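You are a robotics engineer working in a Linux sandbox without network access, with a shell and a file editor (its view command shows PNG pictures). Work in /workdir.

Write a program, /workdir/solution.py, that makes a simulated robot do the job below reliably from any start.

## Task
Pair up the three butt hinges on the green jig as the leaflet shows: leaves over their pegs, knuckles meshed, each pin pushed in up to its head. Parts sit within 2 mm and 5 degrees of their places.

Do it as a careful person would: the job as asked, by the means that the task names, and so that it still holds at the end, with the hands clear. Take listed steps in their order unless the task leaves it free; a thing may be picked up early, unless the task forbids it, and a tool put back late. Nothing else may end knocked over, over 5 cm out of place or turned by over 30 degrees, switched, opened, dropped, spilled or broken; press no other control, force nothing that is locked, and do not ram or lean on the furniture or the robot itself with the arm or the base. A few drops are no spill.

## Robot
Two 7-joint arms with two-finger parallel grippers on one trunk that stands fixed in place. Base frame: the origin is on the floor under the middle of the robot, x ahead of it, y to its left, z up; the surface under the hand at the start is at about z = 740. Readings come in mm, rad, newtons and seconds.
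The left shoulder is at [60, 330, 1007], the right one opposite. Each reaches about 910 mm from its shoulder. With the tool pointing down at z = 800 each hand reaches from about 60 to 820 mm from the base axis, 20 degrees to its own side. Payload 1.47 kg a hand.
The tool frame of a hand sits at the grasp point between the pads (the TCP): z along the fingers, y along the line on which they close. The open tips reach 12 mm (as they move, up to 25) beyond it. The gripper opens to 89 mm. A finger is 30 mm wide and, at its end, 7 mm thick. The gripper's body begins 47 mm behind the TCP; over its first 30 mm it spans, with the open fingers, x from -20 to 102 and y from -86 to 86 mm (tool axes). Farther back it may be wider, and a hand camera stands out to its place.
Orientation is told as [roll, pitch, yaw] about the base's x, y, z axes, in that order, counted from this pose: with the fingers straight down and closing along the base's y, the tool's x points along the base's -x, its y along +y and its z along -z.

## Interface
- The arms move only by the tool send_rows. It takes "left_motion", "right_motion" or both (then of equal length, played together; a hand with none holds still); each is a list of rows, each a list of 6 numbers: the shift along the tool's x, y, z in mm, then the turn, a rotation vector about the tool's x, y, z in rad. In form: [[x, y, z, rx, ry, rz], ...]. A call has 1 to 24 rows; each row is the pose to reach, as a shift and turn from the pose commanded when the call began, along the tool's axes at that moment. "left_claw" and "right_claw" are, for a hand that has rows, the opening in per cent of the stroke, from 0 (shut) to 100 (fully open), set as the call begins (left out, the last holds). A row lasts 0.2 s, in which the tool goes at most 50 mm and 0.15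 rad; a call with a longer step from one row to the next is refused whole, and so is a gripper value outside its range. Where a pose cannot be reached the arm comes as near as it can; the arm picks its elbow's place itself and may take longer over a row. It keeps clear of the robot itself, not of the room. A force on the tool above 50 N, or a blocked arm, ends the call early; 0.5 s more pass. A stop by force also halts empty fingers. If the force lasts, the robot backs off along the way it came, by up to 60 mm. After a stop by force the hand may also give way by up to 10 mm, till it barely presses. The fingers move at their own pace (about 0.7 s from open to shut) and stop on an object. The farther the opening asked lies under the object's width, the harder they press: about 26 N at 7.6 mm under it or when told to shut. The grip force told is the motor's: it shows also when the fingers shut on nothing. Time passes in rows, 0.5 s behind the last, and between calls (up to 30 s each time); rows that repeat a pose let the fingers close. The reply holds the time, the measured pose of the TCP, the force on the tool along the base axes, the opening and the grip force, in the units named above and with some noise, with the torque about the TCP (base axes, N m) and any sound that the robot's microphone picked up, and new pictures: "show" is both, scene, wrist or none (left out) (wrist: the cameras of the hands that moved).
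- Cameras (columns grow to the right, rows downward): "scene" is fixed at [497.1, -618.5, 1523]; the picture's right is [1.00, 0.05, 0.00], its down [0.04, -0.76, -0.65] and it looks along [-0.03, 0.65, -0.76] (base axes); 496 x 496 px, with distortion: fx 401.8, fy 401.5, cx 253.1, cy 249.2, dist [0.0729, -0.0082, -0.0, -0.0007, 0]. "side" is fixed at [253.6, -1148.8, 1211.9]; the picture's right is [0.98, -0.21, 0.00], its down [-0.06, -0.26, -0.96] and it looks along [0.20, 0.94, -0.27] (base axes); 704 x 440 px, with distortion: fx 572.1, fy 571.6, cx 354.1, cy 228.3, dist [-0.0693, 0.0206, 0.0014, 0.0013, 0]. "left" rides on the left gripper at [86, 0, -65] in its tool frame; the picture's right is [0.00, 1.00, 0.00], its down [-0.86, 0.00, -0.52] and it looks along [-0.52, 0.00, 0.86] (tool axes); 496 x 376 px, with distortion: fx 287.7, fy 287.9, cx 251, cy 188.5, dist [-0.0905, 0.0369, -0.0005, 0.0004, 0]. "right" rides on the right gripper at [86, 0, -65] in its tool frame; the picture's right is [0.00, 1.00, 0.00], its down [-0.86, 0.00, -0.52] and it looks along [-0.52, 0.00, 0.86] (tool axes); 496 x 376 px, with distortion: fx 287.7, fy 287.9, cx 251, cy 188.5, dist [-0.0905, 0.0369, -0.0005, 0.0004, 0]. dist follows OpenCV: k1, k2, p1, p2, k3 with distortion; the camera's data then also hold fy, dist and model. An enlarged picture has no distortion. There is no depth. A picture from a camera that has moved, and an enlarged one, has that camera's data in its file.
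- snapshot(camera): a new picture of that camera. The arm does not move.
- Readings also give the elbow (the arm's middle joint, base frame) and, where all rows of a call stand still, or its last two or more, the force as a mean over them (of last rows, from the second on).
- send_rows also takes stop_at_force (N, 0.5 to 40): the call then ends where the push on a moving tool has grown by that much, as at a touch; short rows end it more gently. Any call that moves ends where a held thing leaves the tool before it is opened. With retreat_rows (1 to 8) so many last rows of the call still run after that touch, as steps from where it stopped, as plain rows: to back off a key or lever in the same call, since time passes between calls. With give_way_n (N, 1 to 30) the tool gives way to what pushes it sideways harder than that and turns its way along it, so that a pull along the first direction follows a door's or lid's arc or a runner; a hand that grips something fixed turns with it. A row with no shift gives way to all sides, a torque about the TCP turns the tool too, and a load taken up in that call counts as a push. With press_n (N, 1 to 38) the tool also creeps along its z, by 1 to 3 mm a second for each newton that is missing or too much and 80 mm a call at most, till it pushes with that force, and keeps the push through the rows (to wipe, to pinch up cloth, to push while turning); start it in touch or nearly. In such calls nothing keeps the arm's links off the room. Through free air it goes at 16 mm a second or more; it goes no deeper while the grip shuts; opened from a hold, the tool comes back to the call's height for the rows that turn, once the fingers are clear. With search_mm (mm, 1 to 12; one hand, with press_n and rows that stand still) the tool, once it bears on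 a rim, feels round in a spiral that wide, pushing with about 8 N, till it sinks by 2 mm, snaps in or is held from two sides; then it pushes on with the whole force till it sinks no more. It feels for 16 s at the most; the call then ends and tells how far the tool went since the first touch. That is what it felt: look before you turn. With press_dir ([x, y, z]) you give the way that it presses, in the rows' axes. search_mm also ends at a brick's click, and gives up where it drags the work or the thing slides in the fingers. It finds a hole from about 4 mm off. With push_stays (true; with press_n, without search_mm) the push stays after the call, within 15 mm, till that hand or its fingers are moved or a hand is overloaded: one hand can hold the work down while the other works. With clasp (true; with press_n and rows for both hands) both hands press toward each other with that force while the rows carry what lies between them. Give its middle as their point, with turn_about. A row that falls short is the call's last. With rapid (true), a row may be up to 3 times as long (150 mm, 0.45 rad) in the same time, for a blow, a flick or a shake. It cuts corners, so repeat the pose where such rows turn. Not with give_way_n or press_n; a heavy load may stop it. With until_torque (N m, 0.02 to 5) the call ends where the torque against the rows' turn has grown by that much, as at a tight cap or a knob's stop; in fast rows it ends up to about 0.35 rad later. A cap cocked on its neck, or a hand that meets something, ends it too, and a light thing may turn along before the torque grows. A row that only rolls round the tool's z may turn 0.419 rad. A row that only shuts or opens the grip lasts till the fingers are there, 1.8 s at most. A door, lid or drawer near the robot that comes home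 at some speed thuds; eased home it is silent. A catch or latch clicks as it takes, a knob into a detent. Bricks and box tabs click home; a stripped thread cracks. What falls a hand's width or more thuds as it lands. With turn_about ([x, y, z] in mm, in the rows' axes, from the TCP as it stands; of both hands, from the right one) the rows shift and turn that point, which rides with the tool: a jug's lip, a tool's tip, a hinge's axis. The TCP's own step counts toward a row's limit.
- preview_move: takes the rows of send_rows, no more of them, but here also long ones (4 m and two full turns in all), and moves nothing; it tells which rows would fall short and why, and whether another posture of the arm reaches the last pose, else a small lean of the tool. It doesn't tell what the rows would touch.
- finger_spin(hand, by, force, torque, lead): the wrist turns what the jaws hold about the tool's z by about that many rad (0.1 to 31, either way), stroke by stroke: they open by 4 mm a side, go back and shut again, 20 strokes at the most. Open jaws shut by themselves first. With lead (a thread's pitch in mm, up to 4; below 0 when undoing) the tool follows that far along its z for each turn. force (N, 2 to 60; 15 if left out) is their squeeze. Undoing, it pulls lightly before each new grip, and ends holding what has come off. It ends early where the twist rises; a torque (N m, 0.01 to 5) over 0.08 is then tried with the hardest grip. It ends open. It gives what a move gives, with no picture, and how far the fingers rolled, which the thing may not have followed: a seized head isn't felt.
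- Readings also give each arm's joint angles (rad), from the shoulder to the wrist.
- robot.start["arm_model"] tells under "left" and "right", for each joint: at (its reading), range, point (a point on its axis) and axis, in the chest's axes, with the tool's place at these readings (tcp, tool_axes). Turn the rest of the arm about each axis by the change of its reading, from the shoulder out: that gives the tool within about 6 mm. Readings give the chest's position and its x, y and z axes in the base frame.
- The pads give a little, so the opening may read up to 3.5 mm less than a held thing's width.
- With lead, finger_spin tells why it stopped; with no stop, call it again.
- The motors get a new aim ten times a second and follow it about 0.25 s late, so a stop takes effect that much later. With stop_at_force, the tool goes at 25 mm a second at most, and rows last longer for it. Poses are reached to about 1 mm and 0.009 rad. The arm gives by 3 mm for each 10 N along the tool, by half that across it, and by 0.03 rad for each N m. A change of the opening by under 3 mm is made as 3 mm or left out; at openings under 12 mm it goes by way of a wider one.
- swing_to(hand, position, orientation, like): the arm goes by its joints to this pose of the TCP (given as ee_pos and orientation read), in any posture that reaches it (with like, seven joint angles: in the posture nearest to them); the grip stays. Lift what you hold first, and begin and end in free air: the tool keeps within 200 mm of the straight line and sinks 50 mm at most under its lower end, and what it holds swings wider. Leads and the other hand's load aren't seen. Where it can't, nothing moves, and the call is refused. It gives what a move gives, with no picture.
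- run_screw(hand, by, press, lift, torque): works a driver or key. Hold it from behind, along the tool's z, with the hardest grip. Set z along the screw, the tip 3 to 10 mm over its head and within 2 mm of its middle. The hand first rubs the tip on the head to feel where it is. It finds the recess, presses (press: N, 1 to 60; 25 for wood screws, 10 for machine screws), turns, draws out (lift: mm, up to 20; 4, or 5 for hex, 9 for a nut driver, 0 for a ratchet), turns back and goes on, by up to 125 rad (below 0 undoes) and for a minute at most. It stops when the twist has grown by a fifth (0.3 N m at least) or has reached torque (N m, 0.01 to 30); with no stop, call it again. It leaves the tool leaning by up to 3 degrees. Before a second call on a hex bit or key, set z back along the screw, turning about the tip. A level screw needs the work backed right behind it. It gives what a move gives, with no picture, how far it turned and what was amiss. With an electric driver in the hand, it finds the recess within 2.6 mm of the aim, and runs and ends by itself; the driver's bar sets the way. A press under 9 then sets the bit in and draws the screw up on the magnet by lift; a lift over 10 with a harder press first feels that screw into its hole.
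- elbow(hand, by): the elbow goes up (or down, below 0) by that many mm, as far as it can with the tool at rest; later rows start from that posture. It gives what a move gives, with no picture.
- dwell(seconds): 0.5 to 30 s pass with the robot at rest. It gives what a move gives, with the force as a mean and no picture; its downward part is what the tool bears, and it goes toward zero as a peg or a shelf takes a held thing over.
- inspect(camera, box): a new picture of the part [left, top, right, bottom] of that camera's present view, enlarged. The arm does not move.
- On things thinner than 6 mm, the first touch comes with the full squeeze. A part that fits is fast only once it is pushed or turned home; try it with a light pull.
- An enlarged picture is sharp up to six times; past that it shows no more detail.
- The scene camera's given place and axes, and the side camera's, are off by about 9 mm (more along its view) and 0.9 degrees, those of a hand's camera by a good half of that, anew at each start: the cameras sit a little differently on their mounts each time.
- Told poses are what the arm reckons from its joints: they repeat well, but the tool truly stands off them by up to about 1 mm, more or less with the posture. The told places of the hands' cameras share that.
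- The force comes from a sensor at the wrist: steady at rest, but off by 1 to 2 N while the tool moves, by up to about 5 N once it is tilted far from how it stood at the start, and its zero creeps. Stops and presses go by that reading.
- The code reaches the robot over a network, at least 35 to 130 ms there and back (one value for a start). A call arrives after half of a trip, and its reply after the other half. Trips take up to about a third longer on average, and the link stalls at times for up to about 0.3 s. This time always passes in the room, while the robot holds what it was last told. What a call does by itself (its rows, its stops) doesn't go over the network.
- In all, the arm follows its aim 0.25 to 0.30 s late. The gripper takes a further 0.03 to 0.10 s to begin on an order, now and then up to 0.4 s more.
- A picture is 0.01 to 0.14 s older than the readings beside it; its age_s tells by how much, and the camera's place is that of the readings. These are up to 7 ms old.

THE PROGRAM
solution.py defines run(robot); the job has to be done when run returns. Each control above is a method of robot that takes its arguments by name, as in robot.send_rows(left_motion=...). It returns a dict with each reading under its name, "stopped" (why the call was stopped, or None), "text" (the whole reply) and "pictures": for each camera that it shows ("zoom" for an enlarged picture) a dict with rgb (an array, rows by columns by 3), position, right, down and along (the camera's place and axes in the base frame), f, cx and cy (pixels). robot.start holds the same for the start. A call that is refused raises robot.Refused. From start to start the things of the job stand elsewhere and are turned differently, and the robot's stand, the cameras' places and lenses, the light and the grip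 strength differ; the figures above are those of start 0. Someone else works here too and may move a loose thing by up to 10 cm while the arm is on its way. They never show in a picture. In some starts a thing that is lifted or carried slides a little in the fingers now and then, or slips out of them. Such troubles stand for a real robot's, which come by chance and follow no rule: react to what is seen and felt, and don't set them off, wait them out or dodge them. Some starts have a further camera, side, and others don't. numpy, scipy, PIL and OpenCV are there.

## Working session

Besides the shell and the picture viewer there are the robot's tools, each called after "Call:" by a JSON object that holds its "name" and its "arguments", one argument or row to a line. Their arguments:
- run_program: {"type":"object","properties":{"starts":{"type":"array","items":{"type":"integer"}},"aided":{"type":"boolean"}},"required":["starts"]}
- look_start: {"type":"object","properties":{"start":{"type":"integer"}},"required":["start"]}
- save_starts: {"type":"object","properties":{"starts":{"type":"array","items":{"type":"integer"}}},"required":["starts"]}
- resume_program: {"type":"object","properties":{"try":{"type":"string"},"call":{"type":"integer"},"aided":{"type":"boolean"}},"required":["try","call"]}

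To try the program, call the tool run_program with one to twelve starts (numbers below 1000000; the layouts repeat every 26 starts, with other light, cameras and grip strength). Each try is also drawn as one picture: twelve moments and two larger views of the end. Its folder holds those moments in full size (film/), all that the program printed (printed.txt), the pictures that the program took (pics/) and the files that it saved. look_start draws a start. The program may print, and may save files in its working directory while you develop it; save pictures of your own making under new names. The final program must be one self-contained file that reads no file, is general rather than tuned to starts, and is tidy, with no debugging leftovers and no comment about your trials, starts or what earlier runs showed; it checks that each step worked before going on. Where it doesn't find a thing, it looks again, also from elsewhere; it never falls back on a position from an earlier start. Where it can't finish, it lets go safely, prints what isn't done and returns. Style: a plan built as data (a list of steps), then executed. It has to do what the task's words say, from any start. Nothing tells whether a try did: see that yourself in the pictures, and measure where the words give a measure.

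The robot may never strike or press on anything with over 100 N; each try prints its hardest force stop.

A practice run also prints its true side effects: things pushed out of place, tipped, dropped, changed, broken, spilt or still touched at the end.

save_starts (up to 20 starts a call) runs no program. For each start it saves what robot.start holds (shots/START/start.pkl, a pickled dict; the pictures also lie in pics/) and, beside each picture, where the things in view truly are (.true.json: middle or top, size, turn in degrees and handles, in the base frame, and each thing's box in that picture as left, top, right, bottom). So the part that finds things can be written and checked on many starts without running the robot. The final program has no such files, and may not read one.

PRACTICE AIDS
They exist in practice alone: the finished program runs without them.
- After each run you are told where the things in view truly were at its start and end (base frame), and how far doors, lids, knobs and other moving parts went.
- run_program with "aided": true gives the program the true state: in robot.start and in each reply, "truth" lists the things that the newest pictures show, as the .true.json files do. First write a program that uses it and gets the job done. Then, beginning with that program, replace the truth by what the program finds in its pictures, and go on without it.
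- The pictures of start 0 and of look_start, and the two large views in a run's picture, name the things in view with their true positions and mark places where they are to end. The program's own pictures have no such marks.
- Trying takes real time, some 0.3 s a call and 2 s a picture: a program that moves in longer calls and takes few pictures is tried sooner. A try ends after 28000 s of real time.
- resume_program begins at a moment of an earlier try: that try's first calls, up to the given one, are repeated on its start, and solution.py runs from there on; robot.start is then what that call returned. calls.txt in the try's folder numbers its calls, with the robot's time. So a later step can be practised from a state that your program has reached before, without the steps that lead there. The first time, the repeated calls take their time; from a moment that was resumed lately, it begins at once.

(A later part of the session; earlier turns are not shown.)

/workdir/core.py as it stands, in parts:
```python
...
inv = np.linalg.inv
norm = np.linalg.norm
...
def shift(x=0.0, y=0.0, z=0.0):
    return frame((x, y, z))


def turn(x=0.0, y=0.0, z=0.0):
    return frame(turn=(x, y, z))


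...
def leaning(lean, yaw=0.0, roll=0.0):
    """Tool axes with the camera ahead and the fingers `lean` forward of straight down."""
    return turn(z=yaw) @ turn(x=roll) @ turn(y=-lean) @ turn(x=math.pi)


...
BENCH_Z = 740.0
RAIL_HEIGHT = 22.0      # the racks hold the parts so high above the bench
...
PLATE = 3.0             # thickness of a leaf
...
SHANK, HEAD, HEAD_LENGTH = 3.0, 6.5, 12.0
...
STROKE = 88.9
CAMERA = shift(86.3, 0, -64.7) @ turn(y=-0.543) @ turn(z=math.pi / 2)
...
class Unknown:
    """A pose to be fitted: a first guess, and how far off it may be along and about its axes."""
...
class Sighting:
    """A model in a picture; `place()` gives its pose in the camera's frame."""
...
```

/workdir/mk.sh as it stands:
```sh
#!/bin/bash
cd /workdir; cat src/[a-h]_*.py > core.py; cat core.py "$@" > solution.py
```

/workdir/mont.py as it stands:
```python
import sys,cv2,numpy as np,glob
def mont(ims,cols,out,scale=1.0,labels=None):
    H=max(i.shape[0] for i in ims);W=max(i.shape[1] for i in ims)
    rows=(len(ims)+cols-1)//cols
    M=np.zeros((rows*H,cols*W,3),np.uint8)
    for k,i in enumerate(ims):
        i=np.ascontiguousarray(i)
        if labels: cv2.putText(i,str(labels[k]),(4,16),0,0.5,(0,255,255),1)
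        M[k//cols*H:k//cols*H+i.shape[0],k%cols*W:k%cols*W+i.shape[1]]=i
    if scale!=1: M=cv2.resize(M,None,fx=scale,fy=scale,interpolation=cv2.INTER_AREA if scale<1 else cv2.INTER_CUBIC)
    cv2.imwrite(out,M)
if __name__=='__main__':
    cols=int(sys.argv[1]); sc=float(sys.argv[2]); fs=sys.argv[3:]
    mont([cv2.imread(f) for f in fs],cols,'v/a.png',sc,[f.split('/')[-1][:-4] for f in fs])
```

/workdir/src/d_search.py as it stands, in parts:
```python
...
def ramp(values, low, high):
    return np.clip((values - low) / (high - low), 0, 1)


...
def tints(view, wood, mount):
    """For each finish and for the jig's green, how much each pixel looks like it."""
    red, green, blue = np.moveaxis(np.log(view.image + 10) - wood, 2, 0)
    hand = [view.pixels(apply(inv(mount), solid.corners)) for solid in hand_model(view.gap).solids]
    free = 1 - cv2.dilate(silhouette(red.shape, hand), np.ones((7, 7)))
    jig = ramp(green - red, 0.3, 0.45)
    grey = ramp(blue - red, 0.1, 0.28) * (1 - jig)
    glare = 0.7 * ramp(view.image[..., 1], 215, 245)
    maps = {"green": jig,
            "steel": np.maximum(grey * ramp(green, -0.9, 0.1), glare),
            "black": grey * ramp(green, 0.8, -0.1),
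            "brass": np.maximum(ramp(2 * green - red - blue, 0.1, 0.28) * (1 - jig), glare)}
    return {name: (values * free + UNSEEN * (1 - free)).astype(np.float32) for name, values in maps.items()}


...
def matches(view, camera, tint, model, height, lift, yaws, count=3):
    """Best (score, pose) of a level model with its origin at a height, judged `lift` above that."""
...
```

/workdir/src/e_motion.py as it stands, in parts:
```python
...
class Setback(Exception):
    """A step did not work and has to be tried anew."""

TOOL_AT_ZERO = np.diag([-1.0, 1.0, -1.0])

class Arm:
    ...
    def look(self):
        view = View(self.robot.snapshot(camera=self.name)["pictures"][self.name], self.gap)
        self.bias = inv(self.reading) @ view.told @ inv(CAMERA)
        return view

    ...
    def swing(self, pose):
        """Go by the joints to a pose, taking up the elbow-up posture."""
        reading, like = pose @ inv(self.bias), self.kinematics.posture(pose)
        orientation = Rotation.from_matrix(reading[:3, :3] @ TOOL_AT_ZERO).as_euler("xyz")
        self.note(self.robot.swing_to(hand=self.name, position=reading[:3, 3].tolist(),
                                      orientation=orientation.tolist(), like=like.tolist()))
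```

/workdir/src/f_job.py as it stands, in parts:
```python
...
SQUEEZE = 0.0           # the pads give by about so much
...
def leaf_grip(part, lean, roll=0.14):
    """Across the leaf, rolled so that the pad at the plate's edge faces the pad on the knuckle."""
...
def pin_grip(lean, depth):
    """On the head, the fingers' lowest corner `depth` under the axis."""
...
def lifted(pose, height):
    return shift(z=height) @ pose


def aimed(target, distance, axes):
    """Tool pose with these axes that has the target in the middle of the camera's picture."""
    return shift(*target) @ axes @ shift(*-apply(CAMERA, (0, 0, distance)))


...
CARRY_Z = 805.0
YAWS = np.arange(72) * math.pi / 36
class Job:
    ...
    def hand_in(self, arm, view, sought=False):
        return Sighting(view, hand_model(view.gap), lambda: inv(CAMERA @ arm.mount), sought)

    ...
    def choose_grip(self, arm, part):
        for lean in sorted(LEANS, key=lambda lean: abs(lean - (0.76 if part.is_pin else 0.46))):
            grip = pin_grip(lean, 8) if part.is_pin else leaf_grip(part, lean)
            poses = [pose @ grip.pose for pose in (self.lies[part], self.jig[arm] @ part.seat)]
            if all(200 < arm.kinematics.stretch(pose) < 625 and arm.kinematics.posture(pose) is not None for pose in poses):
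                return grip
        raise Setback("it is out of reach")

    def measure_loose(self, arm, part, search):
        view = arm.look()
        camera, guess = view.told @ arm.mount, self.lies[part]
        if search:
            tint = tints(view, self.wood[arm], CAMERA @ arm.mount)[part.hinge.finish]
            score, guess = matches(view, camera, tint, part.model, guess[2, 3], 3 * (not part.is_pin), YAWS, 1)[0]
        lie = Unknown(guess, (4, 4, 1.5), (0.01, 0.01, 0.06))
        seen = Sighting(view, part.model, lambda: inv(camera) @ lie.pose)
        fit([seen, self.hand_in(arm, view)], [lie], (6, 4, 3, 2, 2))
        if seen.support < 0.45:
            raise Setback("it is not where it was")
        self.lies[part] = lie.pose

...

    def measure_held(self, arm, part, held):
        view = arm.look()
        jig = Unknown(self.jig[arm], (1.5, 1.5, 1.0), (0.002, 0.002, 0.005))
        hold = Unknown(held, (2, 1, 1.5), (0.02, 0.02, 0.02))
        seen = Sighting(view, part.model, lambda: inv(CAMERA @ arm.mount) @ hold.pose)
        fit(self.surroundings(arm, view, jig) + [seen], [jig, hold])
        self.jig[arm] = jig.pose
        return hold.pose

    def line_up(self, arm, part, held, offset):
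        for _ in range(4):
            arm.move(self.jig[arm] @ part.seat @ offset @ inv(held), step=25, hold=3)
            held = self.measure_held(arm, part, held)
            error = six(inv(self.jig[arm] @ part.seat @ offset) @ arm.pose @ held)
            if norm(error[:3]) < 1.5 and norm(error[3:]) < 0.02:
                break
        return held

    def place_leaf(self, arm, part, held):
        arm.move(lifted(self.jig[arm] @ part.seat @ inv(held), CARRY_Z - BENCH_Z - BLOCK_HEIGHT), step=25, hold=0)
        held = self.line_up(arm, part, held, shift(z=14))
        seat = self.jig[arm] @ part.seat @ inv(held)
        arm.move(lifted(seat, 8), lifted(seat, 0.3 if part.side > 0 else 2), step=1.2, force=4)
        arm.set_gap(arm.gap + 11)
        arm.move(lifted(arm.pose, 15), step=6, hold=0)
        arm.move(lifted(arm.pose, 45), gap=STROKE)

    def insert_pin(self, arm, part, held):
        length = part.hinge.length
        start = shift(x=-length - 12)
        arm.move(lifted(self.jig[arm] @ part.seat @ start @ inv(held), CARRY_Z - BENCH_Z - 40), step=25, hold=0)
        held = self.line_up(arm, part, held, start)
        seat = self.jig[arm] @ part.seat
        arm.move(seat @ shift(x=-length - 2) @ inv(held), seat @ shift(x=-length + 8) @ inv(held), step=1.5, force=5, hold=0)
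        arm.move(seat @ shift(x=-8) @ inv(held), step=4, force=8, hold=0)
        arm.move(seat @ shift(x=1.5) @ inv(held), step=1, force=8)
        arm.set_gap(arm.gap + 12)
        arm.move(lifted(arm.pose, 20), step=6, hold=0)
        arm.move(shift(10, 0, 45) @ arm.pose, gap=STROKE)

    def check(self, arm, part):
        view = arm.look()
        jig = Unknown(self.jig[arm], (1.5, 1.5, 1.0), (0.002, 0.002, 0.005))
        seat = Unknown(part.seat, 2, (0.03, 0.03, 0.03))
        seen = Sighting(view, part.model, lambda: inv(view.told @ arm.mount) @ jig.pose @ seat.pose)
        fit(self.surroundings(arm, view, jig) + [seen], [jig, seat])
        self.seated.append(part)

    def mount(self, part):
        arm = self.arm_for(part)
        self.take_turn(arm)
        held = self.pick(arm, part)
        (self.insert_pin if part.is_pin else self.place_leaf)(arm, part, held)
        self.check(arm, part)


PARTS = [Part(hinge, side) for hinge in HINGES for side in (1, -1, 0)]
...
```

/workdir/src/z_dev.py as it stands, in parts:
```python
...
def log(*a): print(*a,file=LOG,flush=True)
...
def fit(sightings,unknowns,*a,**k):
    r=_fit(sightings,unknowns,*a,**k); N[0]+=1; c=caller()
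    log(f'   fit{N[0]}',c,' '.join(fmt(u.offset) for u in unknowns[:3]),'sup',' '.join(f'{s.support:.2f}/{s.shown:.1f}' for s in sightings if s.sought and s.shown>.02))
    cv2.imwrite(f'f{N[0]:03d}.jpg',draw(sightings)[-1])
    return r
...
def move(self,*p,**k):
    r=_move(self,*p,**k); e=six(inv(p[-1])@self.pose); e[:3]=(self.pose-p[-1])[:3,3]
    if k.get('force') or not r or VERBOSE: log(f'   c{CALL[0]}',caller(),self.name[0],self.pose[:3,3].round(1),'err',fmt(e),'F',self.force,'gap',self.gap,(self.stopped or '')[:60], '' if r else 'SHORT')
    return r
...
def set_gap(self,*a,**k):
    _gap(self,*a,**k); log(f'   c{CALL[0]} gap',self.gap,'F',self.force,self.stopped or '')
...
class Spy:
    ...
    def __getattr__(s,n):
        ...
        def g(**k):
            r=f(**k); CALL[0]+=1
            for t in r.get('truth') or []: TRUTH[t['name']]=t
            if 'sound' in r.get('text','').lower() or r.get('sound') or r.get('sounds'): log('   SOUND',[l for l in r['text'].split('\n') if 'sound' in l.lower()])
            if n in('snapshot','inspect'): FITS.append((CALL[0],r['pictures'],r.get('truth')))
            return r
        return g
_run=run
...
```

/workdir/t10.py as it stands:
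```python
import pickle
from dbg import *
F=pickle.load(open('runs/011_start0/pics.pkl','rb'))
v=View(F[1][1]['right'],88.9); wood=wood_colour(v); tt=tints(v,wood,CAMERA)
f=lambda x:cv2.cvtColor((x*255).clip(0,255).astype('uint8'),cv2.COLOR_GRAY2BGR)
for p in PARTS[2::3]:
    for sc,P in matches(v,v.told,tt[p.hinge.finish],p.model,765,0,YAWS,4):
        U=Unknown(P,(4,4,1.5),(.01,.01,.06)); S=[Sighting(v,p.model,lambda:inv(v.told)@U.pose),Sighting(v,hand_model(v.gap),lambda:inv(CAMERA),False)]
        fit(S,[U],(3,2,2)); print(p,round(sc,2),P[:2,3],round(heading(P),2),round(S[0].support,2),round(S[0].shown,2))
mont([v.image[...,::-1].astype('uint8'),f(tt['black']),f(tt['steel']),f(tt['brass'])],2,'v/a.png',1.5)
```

View /workdir/v/a.png

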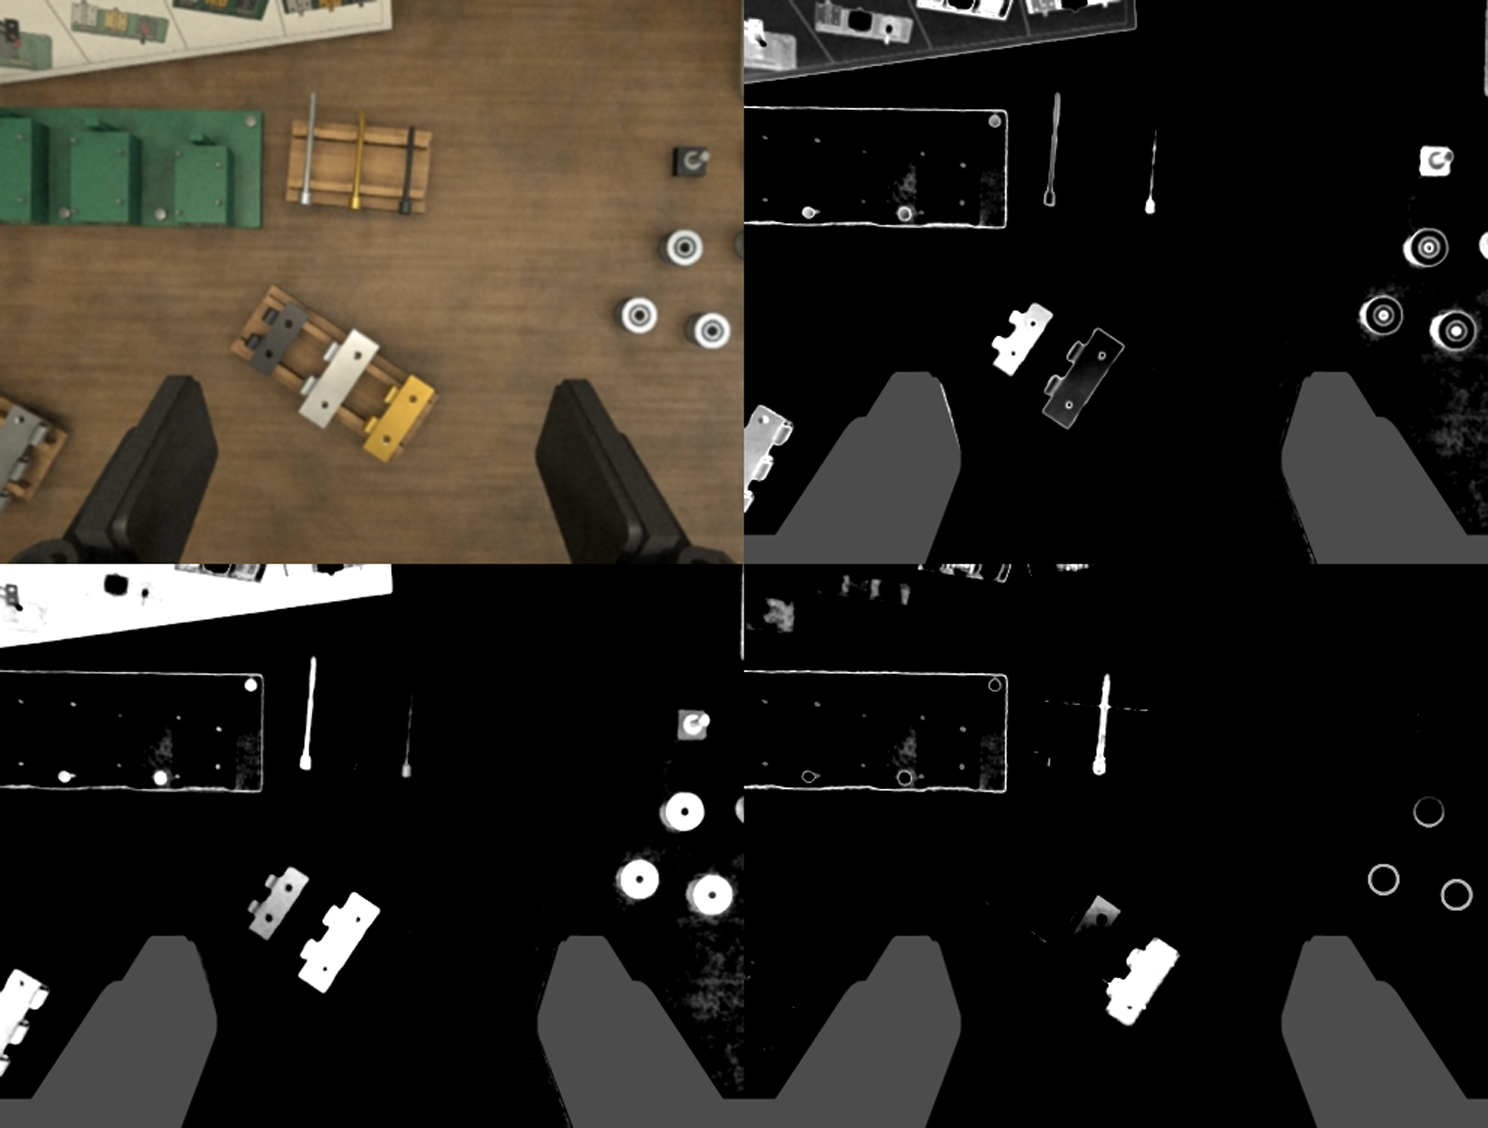

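```bash
cd /workdir && python3 - <<'E'
s=open('src/d_search.py').read()
i=s.index("    jig = ramp(green - red"); j=s.index("    return {name:")
s=s[:i]+'''    yellow, pale = 2 * green - red - blue, blue - red
    plain = ramp(yellow, 0.25, 0.1)
    grey, glare = plain * ramp(pale, 0.1, 0.28), 0.7 * ramp(view.image[..., 1], 215, 245)
    maps = {"green": ramp(green - red, 0.3, 0.45),
            "steel": np.maximum(grey * ramp(green, -0.9, 0.1), glare),
            "brass": np.maximum(ramp(yellow, 0.1, 0.28) * ramp(pale, 0.25, 0.05), glare),
            "black": np.maximum(grey * ramp(green, 0.6, -0.1), plain * ramp(pale, -0.08, 0.12) * ramp(green, -0.1, -0.35))}
'''+s[j:]
open('src/d_search.py','w').write(s)

s=open('src/f_job.py').read()
i=s.index("    def measure_loose"); j=s.index("    def measure_held")
s=s[:i]+'''    def recognise(self, arm, view, part):
        """The part's pose as it lies loose in this picture, or None."""
        camera, best = view.told @ arm.mount, (0.5, None)
        tint = tints(view, self.wood[arm], CAMERA @ arm.mount)[part.hinge.finish]
        for height, pitch in ((RAIL_HEIGHT + SHANK, 0), (HEAD, 0.035)) if part.is_pin else ((RAIL_HEIGHT, 0), (0, 0)):
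            for score, guess in matches(view, camera, tint, part.model, BENCH_Z + height, 0 if part.is_pin else PLATE, YAWS, 2):
                if score > 0.3:
                    lie = Unknown(guess @ turn(y=pitch), (4, 4, 1.5), (0.01, 0.01, 0.06))
                    seen = Sighting(view, part.model, lambda: inv(camera) @ lie.pose)
                    fit([seen, self.hand_in(arm, view)], [lie], (5, 4, 3, 2, 2))
                    best = max(best, (seen.support * min(1, 0.2 + seen.shown), lie.pose), key=lambda entry: entry[0])
            if best[0] > 0.7:
                break
        return best[1]

    def travel(self, arm, pose, gap=None):
        if arm.pose[2, 3] > 1000:
            arm.swing(lifted(pose, max(0, 900 - pose[2, 3])))
        arm.move(pose, gap=gap)

    def find(self, arm, part):
        places = [(self.lies[part] @ shift(x=part.is_pin * part.hinge.length / 2), 230), (self.lies[part], 320)]
        places += [(self.lies[other], 280) for other in PARTS if other.side == part.side and other != part]
        for place, distance in places:
            spot = np.r_[place[:2, 3] + (10, 0), 765]
            self.travel(arm, aimed(spot, distance, leaning(0.7 if spot[0] > 600 else 0.45)), STROKE)
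            pose = self.recognise(arm, arm.look(), part)
            if pose is not None:
                self.lies[part] = pose
                return
        raise Setback("it is not to be seen")

    def measure_loose(self, arm, part):
        view = arm.look()
        lie = Unknown(self.lies[part], (2, 2, 1.5), (0.01, 0.01, 0.03))
        seen = Sighting(view, part.model, lambda: inv(view.told @ arm.mount) @ lie.pose)
        fit([seen, self.hand_in(arm, view)], [lie], (6, 4, 3, 2, 2))
        if seen.support < 0.45:
            raise Setback("it is not where it was")
        self.lies[part] = lie.pose

    def carry(self, arm, *poses, **options):
        gap = arm.gap
        arrived = arm.move(*poses, **options)
        if arm.gap < gap - 3 or "left the tool" in (arm.stopped or ""):
            raise Dropped("it slipped out of the fingers")
        return arrived

    def pick(self, arm, part):
        self.find(arm, part)
        grip = self.choose_grip(arm, part)
        arm.move(lifted(self.lies[part] @ grip.pose, 50), lifted(self.lies[part] @ grip.pose, 22), gap=grip.width + 10)
        self.measure_loose(arm, part)
        if not arm.move(self.lies[part] @ grip.pose, step=3, force=5):
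            raise Setback("the fingers met something")
        self.held = inv(arm.pose) @ self.lies[part]
        arm.set_gap(0)
        if abs(arm.gap - grip.width + SQUEEZE) > 3:
            raise Setback("the fingers missed it")
        self.carry(arm, lifted(arm.pose, 10), step=4, hold=0)
        self.carry(arm, lifted(arm.pose, CARRY_Z - self.lies[part][2, 3] - 10), step=15, hold=0)
        return self.held

'''+s[j:]
i=s.index("    def line_up"); j=s.index("    def check")
b=s[i:j].replace("arm.move(self.jig","self.carry(arm, self.jig").replace("arm.move(lifted(self.jig","self.carry(arm, lifted(self.jig").replace("arm.move(lifted(seat","self.carry(arm, lifted(seat").replace("arm.move(seat @","self.carry(arm, seat @")
s=s[:i]+b+s[j:]
s=s.replace('''        held = self.pick(arm, part)
        (self.insert_pin if part.is_pin else self.place_leaf)(arm, part, held)
        self.check(arm, part)
''','''        for attempt in range(3):
            try:
                held = self.pick(arm, part)
                (self.insert_pin if part.is_pin else self.place_leaf)(arm, part, held)
                return self.check(arm, part)
            except Setback as setback:
                log("SETBACK", setback)
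                if isinstance(setback, Dropped):
                    self.lies[part] = arm.pose @ self.held
                arm.set_gap(arm.gap + 10)
                arm.move(lifted(arm.pose, 40), step=10)
        raise Setback("gave up")
''')
s=s.replace("            pose = self.recognise","            pose = self.recognise")
s=s.replace('''            grip = pin_grip(lean, 8) if part.is_pin else leaf_grip(part, lean)
''','''            flat = self.lies[part][2, 3] < 752
            grip = pin_grip(lean, 5.5 if flat else 8) if part.is_pin else leaf_grip(part, lean, 0.04 if flat else 0.14)
''')
open('src/f_job.py','w').write(s)
s=open('src/e_motion.py').read()
s=s.replace("TOOL_AT_ZERO = ",'class Dropped(Setback):\n    """The part has left the fingers."""\n\n\nTOOL_AT_ZERO = ',1)
open('src/e_motion.py','w').write(s)
s=open('src/z_dev.py').read()
s=s.replace("            for t in r.get('truth') or []: TRUTH[t['name']]=t\n","""            for t in r.get('truth') or []:
                key=t['name']+('L' if t['name']=='parts board' and t['centre'][1]>0 else ''); o=TRUTH.get(key); TRUTH[key]=t
                if o and any(w in key for w in ('leaf','pin','board')) and (norm(np.subtract(o['centre'],t['centre']))>2.5 or abs(o['yaw']-t['yaw'])>3):
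                    log('   TRUTH c%d'%CALL[0],key,o['centre'],o['yaw'],'->',t['centre'],t['yaw'],'tilt',t['tilt'])
""")
open('src/z_dev.py','w').write(s)
E
./mk.sh src/z_dev.py; python3 t10.py
```

```text
steel pin 0.58 [ 646.753 -160.379] -0.09 0.87 1.0
steel pin 0.4 [ 710.76  -165.091] 3.05 0.47 1.0
steel pin 0.38 [ 670.411 -161.858] -0.09 0.59 1.0
steel pin 0.3 [ 687.102 -163.613] 3.05 0.39 1.0
brass pin 0.68 [ 643.858 -209.696] -0.09 0.9 1.0
brass pin 0.47 [ 695.911 -213.363] 3.05 0.53 1.0
brass pin 0.44 [ 667.516 -211.175] -0.09 0.55 1.0
brass pin 0.31 [ 672.253 -211.884] 3.05 0.36 1.0
black pin 0.54 [ 638.006 -259.014] -0.09 0.95 1.0
black pin 0.32 [ 678.105 -261.635] 3.05 0.53 1.0
black pin 0.3 [ 661.664 -260.493] -0.09 0.65 1.0
black pin 0.26 [798.882  -0.549] 1.4 0.67 1.0
```

Call:
{"name": "run_program", "arguments": {
  "starts": [0,1,2,4],
  "aided": true
}}

```text
start 0: the program ran to its end; ended at 327 s after 193 calls; force stops 0; side effects: none; picture: runs/012_start0/film.png
truly, at the start (base frame, mm): steel three-knuckle leaf middle [378.0, 135.0, 768.0], turned 61.0 degrees; steel two-knuckle leaf middle [466.0, -189.0, 768.0], turned -123.0 degrees; steel button-head pin middle [690.0, -162.0, 765.0], turned -94.0 degrees; brass three-knuckle leaf middle [448.0, 260.0, 768.0], turned 61.0 degrees; brass two-knuckle leaf middle [426.0, -249.0, 768.0], turned -123.0 degrees; brass button-head pin middle [681.0, -212.0, 765.0], turned -94.0 degrees; black three-knuckle leaf middle [413.0, 198.0, 768.0], turned 61.0 degrees; black two-knuckle leaf middle [505.0, -129.0, 768.0], turned -123.0 degrees; black button-head pin middle [671.0, -261.0, 765.0], turned -94.0 degrees; parts board middle [466.0, -189.0, 751.0], turned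 -123.0 degrees; parts board middle [413.0, 198.0, 751.0], turned -119.0 degrees; pin cradle middle [678.0, -211.0, 752.0], turned -94.0 degrees
truly, at the end (base frame, mm): steel three-knuckle leaf middle [664.0, 154.0, 780.0], turned 90.0 degrees; steel two-knuckle leaf middle [664.0, 122.0, 780.0], turned -90.0 degrees; steel button-head pin middle [657.0, 138.0, 780.0], turned -90.0 degrees; brass three-knuckle leaf middle [658.0, 55.0, 780.0], turned 90.0 degrees; brass two-knuckle leaf middle [658.0, 25.0, 780.0], turned -90.0 degrees; brass button-head pin middle [651.0, 40.0, 780.0], turned -90.0 degrees; black three-knuckle leaf middle [652.0, -45.0, 780.0], turned 90.0 degrees; black two-knuckle leaf middle [652.0, -71.0, 780.0], turned -90.0 degrees; black button-head pin middle [645.0, -58.0, 780.0], turned -90.0 degrees; parts board middle [466.0, -189.0, 751.0], turned -123.0 degrees; grooved roller middle [529.0, -500.0, 748.0], turned -90.0 degrees; parts board middle [413.0, 198.0, 751.0], turned -119.0 degrees; leaflet middle [885.0, -21.0, 873.0], turned -81.0 degrees; pin cradle middle [678.0, -211.0, 752.0], turned -94.0 degrees; grooved roller middle [514.0, -575.0, 748.0], turned -90.0 degrees; grooved roller middle [599.0, -545.0, 748.0], turned -90.0 degrees

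start 1: the program ran to its end; ended at 327 s after 196 calls; force stops 0; side effects: none; picture: runs/012_start1/film.png
truly, at the start (base frame, mm): steel three-knuckle leaf middle [543.0, 152.0, 768.0], turned 82.0 degrees; steel two-knuckle leaf middle [578.0, -256.0, 768.0], turned -123.0 degrees; steel button-head pin middle [745.0, -251.0, 765.0], turned -90.0 degrees; brass three-knuckle leaf middle [564.0, 294.0, 768.0], turned 82.0 degrees; brass two-knuckle leaf middle [539.0, -317.0, 768.0], turned -123.0 degrees; brass button-head pin middle [739.0, -301.0, 765.0], turned -90.0 degrees; black three-knuckle leaf middle [554.0, 223.0, 768.0], turned 82.0 degrees; black two-knuckle leaf middle [617.0, -195.0, 768.0], turned -123.0 degrees; black button-head pin middle [733.0, -351.0, 765.0], turned -90.0 degrees; parts board middle [578.0, -256.0, 751.0], turned -123.0 degrees; parts board middle [554.0, 223.0, 751.0], turned -98.0 degrees; pin cradle middle [737.0, -300.0, 752.0], turned -90.0 degrees; grooved roller middle [579.0, -550.0, 748.0], turned -90.0 degrees; grooved roller middle [649.0, -595.0, 748.0], turned -90.0 degrees; grooved roller middle [564.0, -625.0, 748.0], turned -90.0 degrees; black slide block middle [739.0, -605.0, 754.0], turned -90.0 degrees
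truly, at the end (base frame, mm): steel three-knuckle leaf middle [714.0, 104.0, 780.0], turned 90.0 degrees; steel two-knuckle leaf middle [714.0, 72.0, 780.0], turned -90.0 degrees; steel button-head pin middle [707.0, 88.0, 780.0], turned -90.0 degrees; brass three-knuckle leaf middle [708.0, 4.0, 780.0], turned 90.0 degrees; brass two-knuckle leaf middle [708.0, -25.0, 780.0], turned -90.0 degrees; brass button-head pin middle [701.0, -10.0, 780.0], turned -90.0 degrees; black three-knuckle leaf middle [702.0, -95.0, 780.0], turned 90.0 degrees; black two-knuckle leaf middle [702.0, -121.0, 780.0], turned -90.0 degrees; black button-head pin middle [658.0, -235.0, 745.0], turned -28.0 degrees; parts board middle [578.0, -256.0, 751.0], turned -123.0 degrees; pin cradle middle [737.0, -301.0, 752.0], turned -90.0 degrees; grooved roller middle [579.0, -550.0, 748.0], turned -90.0 degrees; grooved roller middle [649.0, -595.0, 748.0], turned -90.0 degrees; black slide block middle [739.0, -605.0, 754.0], turned -90.0 degrees; leaflet middle [937.0, -78.0, 873.0], turned -95.0 degrees; grooved roller middle [564.0, -625.0, 748.0], turned -90.0 degrees
EXC 
    job.mount(part)
    ~~~~~~~~~^^^^^^
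  File "solution.py", line 881, in mount
    log('==',part,'call',CALL[0]); return _mount(self,part)
                                          ~~~~~~^^^^^^^^^^^
  File "solution.py", line 827, in mount
    raise Setback("gave up")
<run_path>.Setback: gave up

start 2: the program ran to its end; ended at 349 s after 209 calls; force stops 0; side effects: none; picture: runs/012_start2/film.png
truly, at the start (base frame, mm): steel three-knuckle leaf middle [535.0, 74.0, 768.0], turned 111.0 degrees; steel two-knuckle leaf middle [490.0, -315.0, 768.0], turned -124.0 degrees; steel button-head pin middle [692.0, -271.0, 765.0], turned -81.0 degrees; brass three-knuckle leaf middle [485.0, 208.0, 768.0], turned 111.0 degrees; brass two-knuckle leaf middle [450.0, -374.0, 768.0], turned -124.0 degrees; brass button-head pin middle [694.0, -321.0, 765.0], turned -81.0 degrees; black three-knuckle leaf middle [510.0, 141.0, 768.0], turned 111.0 degrees; black two-knuckle leaf middle [531.0, -255.0, 768.0], turned -124.0 degrees; black button-head pin middle [696.0, -372.0, 765.0], turned -81.0 degrees; parts board middle [510.0, 141.0, 751.0], turned -69.0 degrees; parts board middle [490.0, -315.0, 751.0], turned -124.0 degrees
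truly, at the end (base frame, mm): steel three-knuckle leaf middle [664.0, 104.0, 780.0], turned 90.0 degrees; steel two-knuckle leaf middle [664.0, 72.0, 780.0], turned -90.0 degrees; steel button-head pin middle [657.0, 88.0, 780.0], turned -90.0 degrees; brass three-knuckle leaf middle [658.0, 4.0, 780.0], turned 90.0 degrees; brass two-knuckle leaf middle [658.0, -25.0, 780.0], turned -90.0 degrees; brass button-head pin middle [651.0, -10.0, 780.0], turned -90.0 degrees; black three-knuckle leaf middle [652.0, -95.0, 780.0], turned 90.0 degrees; black two-knuckle leaf middle [652.0, -121.0, 780.0], turned -90.0 degrees; black button-head pin middle [645.0, -108.0, 780.0], turned -90.0 degrees; parts board middle [490.0, -315.0, 751.0], turned -124.0 degrees; parts board middle [510.0, 141.0, 751.0], turned -69.0 degrees; grooved roller middle [529.0, -550.0, 748.0], turned -90.0 degrees; pin cradle middle [692.0, -321.0, 752.0], turned -81.0 degrees; grooved roller middle [514.0, -625.0, 748.0], turned -90.0 degrees; grooved roller middle [599.0, -595.0, 748.0], turned -90.0 degrees

start 4: the program ran to its end; ended at 130 s after 75 calls; force stops 0; side effects: none; picture: runs/012_start4/film.png
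truly, at the start (base frame, mm): steel three-knuckle leaf middle [518.0, 31.0, 768.0], turned 100.0 degrees; steel two-knuckle leaf middle [453.0, -242.0, 768.0], turned -96.0 degrees; steel button-head pin middle [672.0, -284.0, 765.0], turned -64.0 degrees; brass three-knuckle leaf middle [493.0, 173.0, 768.0], turned 100.0 degrees; brass two-knuckle leaf middle [446.0, -313.0, 768.0], turned -96.0 degrees; brass button-head pin middle [688.0, -332.0, 765.0], turned -64.0 degrees; black three-knuckle leaf middle [505.0, 102.0, 768.0], turned 100.0 degrees; black two-knuckle leaf middle [460.0, -170.0, 768.0], turned -96.0 degrees; black button-head pin middle [705.0, -379.0, 765.0], turned -64.0 degrees; parts board middle [453.0, -242.0, 751.0], turned -96.0 degrees; parts board middle [505.0, 102.0, 751.0], turned -80.0 degrees; pin cradle middle [686.0, -332.0, 752.0], turned -64.0 degrees; grooved roller middle [579.0, -600.0, 748.0], turned -90.0 degrees
truly, at the end (base frame, mm): steel three-knuckle leaf middle [714.0, 54.0, 780.0], turned 90.0 degrees; steel two-knuckle leaf middle [714.0, 22.0, 780.0], turned -90.0 degrees; steel button-head pin middle [672.0, -284.0, 765.0], turned -64.0 degrees; brass three-knuckle leaf middle [493.0, 173.0, 768.0], turned 100.0 degrees; brass two-knuckle leaf middle [446.0, -313.0, 768.0], turned -96.0 degrees; brass button-head pin middle [688.0, -332.0, 765.0], turned -64.0 degrees; black three-knuckle leaf middle [505.0, 102.0, 768.0], turned 100.0 degrees; black two-knuckle leaf middle [460.0, -170.0, 768.0], turned -96.0 degrees; black button-head pin middle [705.0, -379.0, 765.0], turned -64.0 degrees; pin cradle middle [686.0, -332.0, 752.0], turned -64.0 degrees; parts board middle [453.0, -242.0, 751.0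], turned -96.0 degrees; grooved roller middle [579.0, -600.0, 748.0], turned -90.0 degrees; grooved roller middle [649.0, -645.0, 748.0], turned -90.0 degrees; black slide block middle [739.0, -655.0, 754.0], turned -90.0 degrees; parts board middle [505.0, 102.0, 751.0], turned -80.0 degrees; grooved roller middle [564.0, -675.0, 748.0], turned -90.0 degrees
EXC 
    job.mount(part)
    ~~~~~~~~~^^^^^^
  File "solution.py", line 881, in mount
    log('==',part,'call',CALL[0]); return _mount(self,part)
                                          ~~~~~~^^^^^^^^^^^
  File "solution.py", line 827, in mount
    raise Setback("gave up")
<run_path>.Setback: gave up
```

```bash
cd /workdir; for s in 0 1 2 4; do echo "--- $s"; grep -E "SETBACK|SHORT|SOUND" runs/012_start$s/dev.txt | cut -c1-190; done; echo; sed -n '/== black pin/,$p' runs/012_start1/dev.txt | cut -c1-170 | head -40;  sed -n '/== steel pin/,$p' runs/012_start4/dev.txt | cut -c1-170 | head -24
```

```text
--- 0
   c111 carry r [642.1  23.2 801.4] err [-0.2 0.4 1.1|-0 -3 1] F [-0.1 -1.1 -0.4] gap 41.3 stopped in row 14 (right hand): the force on the tool change SHORT
--- 1
   c32 carry l [712.9 106.9 801.5] err [0.1 0.6 4.8|-8 -1 -2] F [-0.3 -0.2 -1.8] gap 44.4 stopped in row 12 (left hand): the force on the tool changed SHORT
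   c90 carry l [707.8   6.8 800.4] err [0.2 -0.3 2.2|2 -4 2] F [ 0.  -0.1 -0.3] gap 41.1 stopped in row 13 (left hand): the force on the tool changed SHORT
   c180 carry r [ 598.9 -184.3  826.1] err [38.7 -76.7 1.4|7 -3 -1] F [0.2 0.  0.6] gap 0.0 stopped in row 8 (right hand): the held thing left the tool; SHORT
SETBACK it slipped out of the fingers
SETBACK it is not where it was
SETBACK the fingers missed it
--- 2
   c50 carry r [ 479.8 -305.5  829.7] err [-171.5 -373.6 -0.4|-254 82 519] F [0.9 0.1 0.7] gap 0.0 stopped in row 1 (right hand): the held thing left the tool; SHORT
SETBACK it slipped out of the fingers
   c66 carry r [648.8  69.6 802.6] err [-0.2 0.0 2.1|8 -3 0] F [1.5 0.3 2.1] gap 44.4 stopped in row 13 (right hand): the force on the tool change SHORT
   c131 pick r [ 647.7 -321.   880.2] err [7.3 9.6 73.5|-110 -45 102] F [1.9 0.9 1.6] gap 23.7  SHORT
   c143 carry r [596.3 -10.4 799.5] err [-2.5 -0.2 -0.5|-3 -1 2] F [1.  0.7 1.6] gap 12.7 stopped in row 13 (right hand): the force on the tool change SHORT
   c162 carry l [650.3 -91.8 801.2] err [-0.3 -0.3 1.8|1 -1 1] F [-0.5  0.4 -0.1] gap 38.4 stopped in row 14 (left hand): the force on the tool changed SHORT
   c203 carry r [ 597.8 -108.5  799.2] err [-2.9 0.1 0.6|-0 -3 -0] F [ 1.1 -0.1  2.4] gap 12.7 stopped in row 12 (right hand): the force on the tool change SHORT
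--- 4
   c1 survey l [ 403.2  268.  1064.9] err [3.2 -12.0 -5.1|4 0 2] F [0.1 0.1 0.3] gap 88.8 stopped in row 5 (left hand): the arm was blocked (forearm o SHORT
   c60 pick r [ 618.1 -311.4  776.5] err [0.1 -0.1 7.7|-6 -2 4] F [-0.5 -0.5  0.5] gap 23.2 stopped in row 8 (right hand): the force on the tool changed SHORT
SETBACK the fingers met something
   c67 pick r [ 618.2 -311.3  776.8] err [-0.2 -0.5 8.1|-8 -3 -2] F [-0.3 -1.   0.3] gap 22.8 stopped in row 8 (right hand): the force on the tool changed SHORT
SETBACK the fingers met something
SETBACK it is not where it was

== black pin call 171
   fit47 recognise [-0.0 -0.0 0.5|-0 -0 5] sup 0.87/1.0
   fit48 recognise [-1.1 0.1 -0.0|-0 -0 6] sup 0.50/1.0
   fit49 measure_loose [0.1 0.0 0.3|-0 0 1] sup 0.86/1.0
   c176 pick r [ 685.7 -351.6  785.4] err [0.2 0.2 0.1|-3 -2 1] F [ 0.2 -0.2  0.6] gap 23.1  
   c177 gap 12.9 F [ 0.2 -0.3  0.6] 
   TRUTH c178 black button-head pin [733.0, -351.0, 765.0] -90.0 -> [734.0, -351.0, 775.0] -90.0 tilt 12
   TRUTH c179 black button-head pin [734.0, -351.0, 775.0] -90.0 -> [734.0, -352.0, 803.0] -90.0 tilt 12
   TRUTH c180 black button-head pin [734.0, -352.0, 803.0] -90.0 -> [669.0, -240.0, 745.0] 161.0 tilt 140
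   c180 carry r [ 598.9 -184.3  826.1] err [38.7 -76.7 1.4|7 -3 -1] F [0.2 0.  0.6] gap 0.0 stopped in row 8 (right hand): the held thing left the tool; SHORT
SETBACK it slipped out of the fingers
   TRUTH c181 black button-head pin [669.0, -240.0, 745.0] 161.0 -> [658.0, -235.0, 745.0] -28.0 tilt 7
   c181 gap 9.9 F [ 0.2 -0.2  0.7] 
   fit50 recognise [0.7 0.1 -0.7|-0 1 -30] sup 0.92/1.0
   fit51 recognise [-0.4 -1.7 -0.3|-0 1 55] sup 0.57/1.0
   fit52 measure_loose [0.1 0.4 0.0|0 -0 -3] sup 0.36/1.0
SETBACK it is not where it was
   c187 gap 32.4 F [-0.1 -0.6  0.2] 
   fit53 recognise [-0.5 -2.1 -0.6|0 0 51] sup 0.86/1.0
   fit54 recognise [0.0 -0.0 -0.1|-0 0 14] sup 0.46/1.0
   fit55 measure_loose [-1.0 -1.4 -0.7|-0 2 -0] sup 0.49/1.0
   c193 pick r [ 636.1 -276.6  783.3] err [-0.3 -0.1 0.0|-3 -3 -1] F [ 0.  -0.5  0.2] gap 23.1  
   c194 gap 0.0 F [ 0.1 -0.4  0.3] 
SETBACK the fingers missed it
   c195 gap 9.9 F [ 0.1 -0.4  0.3] 
Traceback (most recent call last):
  File "solution.py", line 900, in run
    try: _run(Spy(robot))
         ~~~~^^^^^^^^^^^^
  File "solution.py", line 839, in run
    job.mount(part)
    ~~~~~~~~~^^^^^^
  File "solution.py", line 881, in mount
    log('==',part,'call',CALL[0]); return _mount(self,part)
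                                          ~~~~~~^^^^^^^^^^^
  File "solution.py", line 827, in mount
    raise Setback("gave up")
<run_path>.Setback: gave up

== steel pin call 55
   fit15 recognise [0.5 -0.5 -0.2|0 0 12] sup 0.68/1.0
   fit16 recognise [1.7 0.1 -0.4|0 1 2] sup 0.45/1.0
   fit17 recognise [0.3 -1.0 -0.3|0 -1 17] sup 0.86/1.0
   fit18 recognise [0.6 -0.4 -0.4|0 0 12] sup 0.57/1.0
   fit19 measure_loose [0.3 0.5 0.1|0 -2 14] sup 0.59/1.0
   c60 pick r [ 618.1 -311.4  776.5] err [0.1 -0.1 7.7|-6 -2 4] F [-0.5 -0.5  0.5] gap 23.2 stopped in row 8 (right hand): the force on the tool changed SHORT
SETBACK the fingers met something
   c61 gap 33.2 F [-0.2 -0.5  0. ] 
   fit20 recognise [0.6 -0.6 -0.6|0 0 16] sup 0.64/1.0
   fit21 recognise [1.6 0.5 -0.4|0 1 1] sup 0.48/1.0
   fit22 recognise [0.4 -0.8 -0.3|0 -0 19] sup 0.88/1.0
   fit23 recognise [0.3 -0.2 -0.5|0 1 12] sup 0.63/1.0
   fit24 measure_loose [0.5 0.8 0.1|0 -2 10] sup 0.51/1.0
   c67 pick r [ 618.2 -311.3  776.8] err [-0.2 -0.5 8.1|-8 -3 -2] F [-0.3 -1.   0.3] gap 22.8 stopped in row 8 (right hand): the force on the tool changed SHORT
SETBACK the fingers met something
   c68 gap 32.8 F [ 0.1 -0.5 -0.2] 
   fit25 recognise [0.1 -0.1 -0.1|0 -0 11] sup 0.66/1.0
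   fit26 recognise [1.2 0.3 -0.4|0 1 3] sup 0.45/1.0
   fit27 recognise [-0.2 -0.7 -0.4|0 -0 17] sup 0.84/1.0
   fit28 recognise [0.4 -0.2 -0.4|0 1 13] sup 0.64/1.0
   fit29 measure_loose [0.1 0.6 0.0|0 -1 11] sup 0.40/1.0
SETBACK it is not where it was
   c74 gap 33.2 F [-0.1 -0.6 -0.2] 
```

```bash
cd /workdir && python3 - <<'E'
import pickle,numpy as np
for s in range(13):
    st=pickle.load(open(f'shots/{s}/start.pkl','rb'))
    print(s,st['left_ee_pos'],st['left_elbow'],np.round(st['left_joint angles'],1),'|',st['right_ee_pos'],st['right_elbow'],st['chest position'])
print(np.round(st['arm_model']['left']['range'],2).tolist())
E
ls runs/012_start4/ runs/012_start4/film | grep -v '^f0' | tr '\n' ' '; head -5 runs/012_start4/calls.txt; python3 mont.py 3 1.3 shots/4/pics/*scene.png shots/5/pics/*scene.png shots/8/pics/*scene.png $(ls shots/{4,5,8,0,3}/pics/*side.png 2>/dev/null | head -3)
```

```text
0 [382.2, 84.7, 1084.8] [47.1, 347.1, 1303.9] [ 0.7 -0.2 -0.1  2.  -0.   1.4 -2.5] | [419.6, -195.0, 1068.6] [80.0, -451.0, 1278.2] [-0.1, -0.2, 1007.0]
1 [448.2, 115.7, 999.3] [78.9, 321.1, 1304.0] [ 0.6 -0.1 -0.1  2.1 -0.   1.2 -2.6] | [575.4, -328.8, 1019.5] [182.0, -488.1, 1227.8] [-0.0, 0.1, 1007.0]
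2 [461.8, 36.5, 1000.1] [122.1, 289.9, 1295.0] [ 0.4  0.1  0.2  1.9 -0.   1.2 -2.5] | [374.8, -271.3, 1085.5] [38.1, -514.0, 1240.0] [-0.1, -0.0, 1007.1]
3 [424.9, 183.2, 1010.9] [39.9, 363.0, 1302.0] [ 0.7 -0.3 -0.3  2.2 -0.1  1.2 -2.7] | [452.0, -666.0, 1011.6] [129.9, -388.0, 1290.9] [0.1, 0.0, 1006.9]
4 [449.7, 107.7, 1025.5] [81.0, 319.8, 1304.0] [ 0.6 -0.1 -0.1  2.  -0.   1.3 -2.6] | [417.2, -307.0, 1011.8] [33.1, -492.2, 1255.2] [0.1, -0.1, 1007.1]
5 [433.1, 163.0, 1039.6] [73.0, 393.8, 1297.1] [ 1.2 -0.3 -0.7  2.1 -0.2  1.3 -2.5] | [350.7, -604.8, 1027.0] [49.0, -304.0, 1302.9] [-0.0, -0.2, 1007.2]
6 [425.4, 182.7, 1031.5] [39.0, 364.2, 1301.9] [ 0.7 -0.3 -0.3  2.1 -0.1  1.3 -2.7] | [360.1, -153.5, 1100.3] [39.0, -426.9, 1288.0] [0.1, -0.2, 1007.1]
7 [431.9, 165.9, 1054.7] [49.0, 355.9, 1303.0] [ 0.7 -0.3 -0.2  2.  -0.1  1.3 -2.7] | [432.2, -165.1, 1055.2] [92.0, -424.0, 1287.9] [0.0, 0.0, 1006.9]
8 [447.2, 118.8, 1053.3] [80.0, 336.9, 1304.1] [ 0.9 -0.1 -0.4  1.9 -0.1  1.3 -2.6] | [306.7, -645.2, 1008.3] [33.1, -321.2, 1303.0] [0.0, 0.2, 1007.1]
9 [425.3, 182.4, 1043.6] [39.2, 364.9, 1301.8] [ 0.7 -0.3 -0.3  2.1 -0.1  1.3 -2.7] | [406.4, -221.1, 1049.3] [67.1, -477.0, 1266.1] [-0.2, -0.0, 1007.0]
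10 [381.0, 89.7, 1065.4] [49.0, 358.8, 1302.9] [ 0.9 -0.3 -0.2  2.  -0.1  1.4 -2.5] | [435.2, -310.1, 1004.1] [32.9, -165.9, 1253.9] [-0.1, 0.1, 1007.0]
11 [452.9, 94.2, 1004.8] [89.1, 311.9, 1303.0] [ 0.5 -0.1  0.   2.   0.   1.2 -2.6] | [411.9, -294.3, 1057.3] [24.0, -468.1, 1268.0] [0.1, 0.0, 1007.0]
12 [461.3, 268.7, 1018.4] [87.9, 476.1, 1264.9] [ 1.4 -0.6 -1.   2.1 -0.5  1.4 -2.5] | [435.2, -158.2, 1051.1] [94.9, -416.0, 1290.2] [-0.1, -0.1, 1007.0]
[[-3.05, 3.05], [-2.02, 2.06], [-3.05, 3.05], [-0.05, 3.16], [-3.05, 3.05], [-1.66, 3.11], [-3.05, 3.05]]
runs/012_start4/: calls.txt dev.txt film film.png pics pics.pkl printed.txt solution.py  runs/012_start4/film: 00_0s.png 01_14s.png 02_31s.png 03_36s.png 04_51s.png 05_63s.png 06_74s.png 07_88s.png 08_100s.png 09_106s.png 10_123s.png 11_130s.png 1 2.6 s send_rows
2 3.7 s send_rows
3 8.2 s swing_to
4 12.3 s swing_to
5 12.4 s snapshot
```

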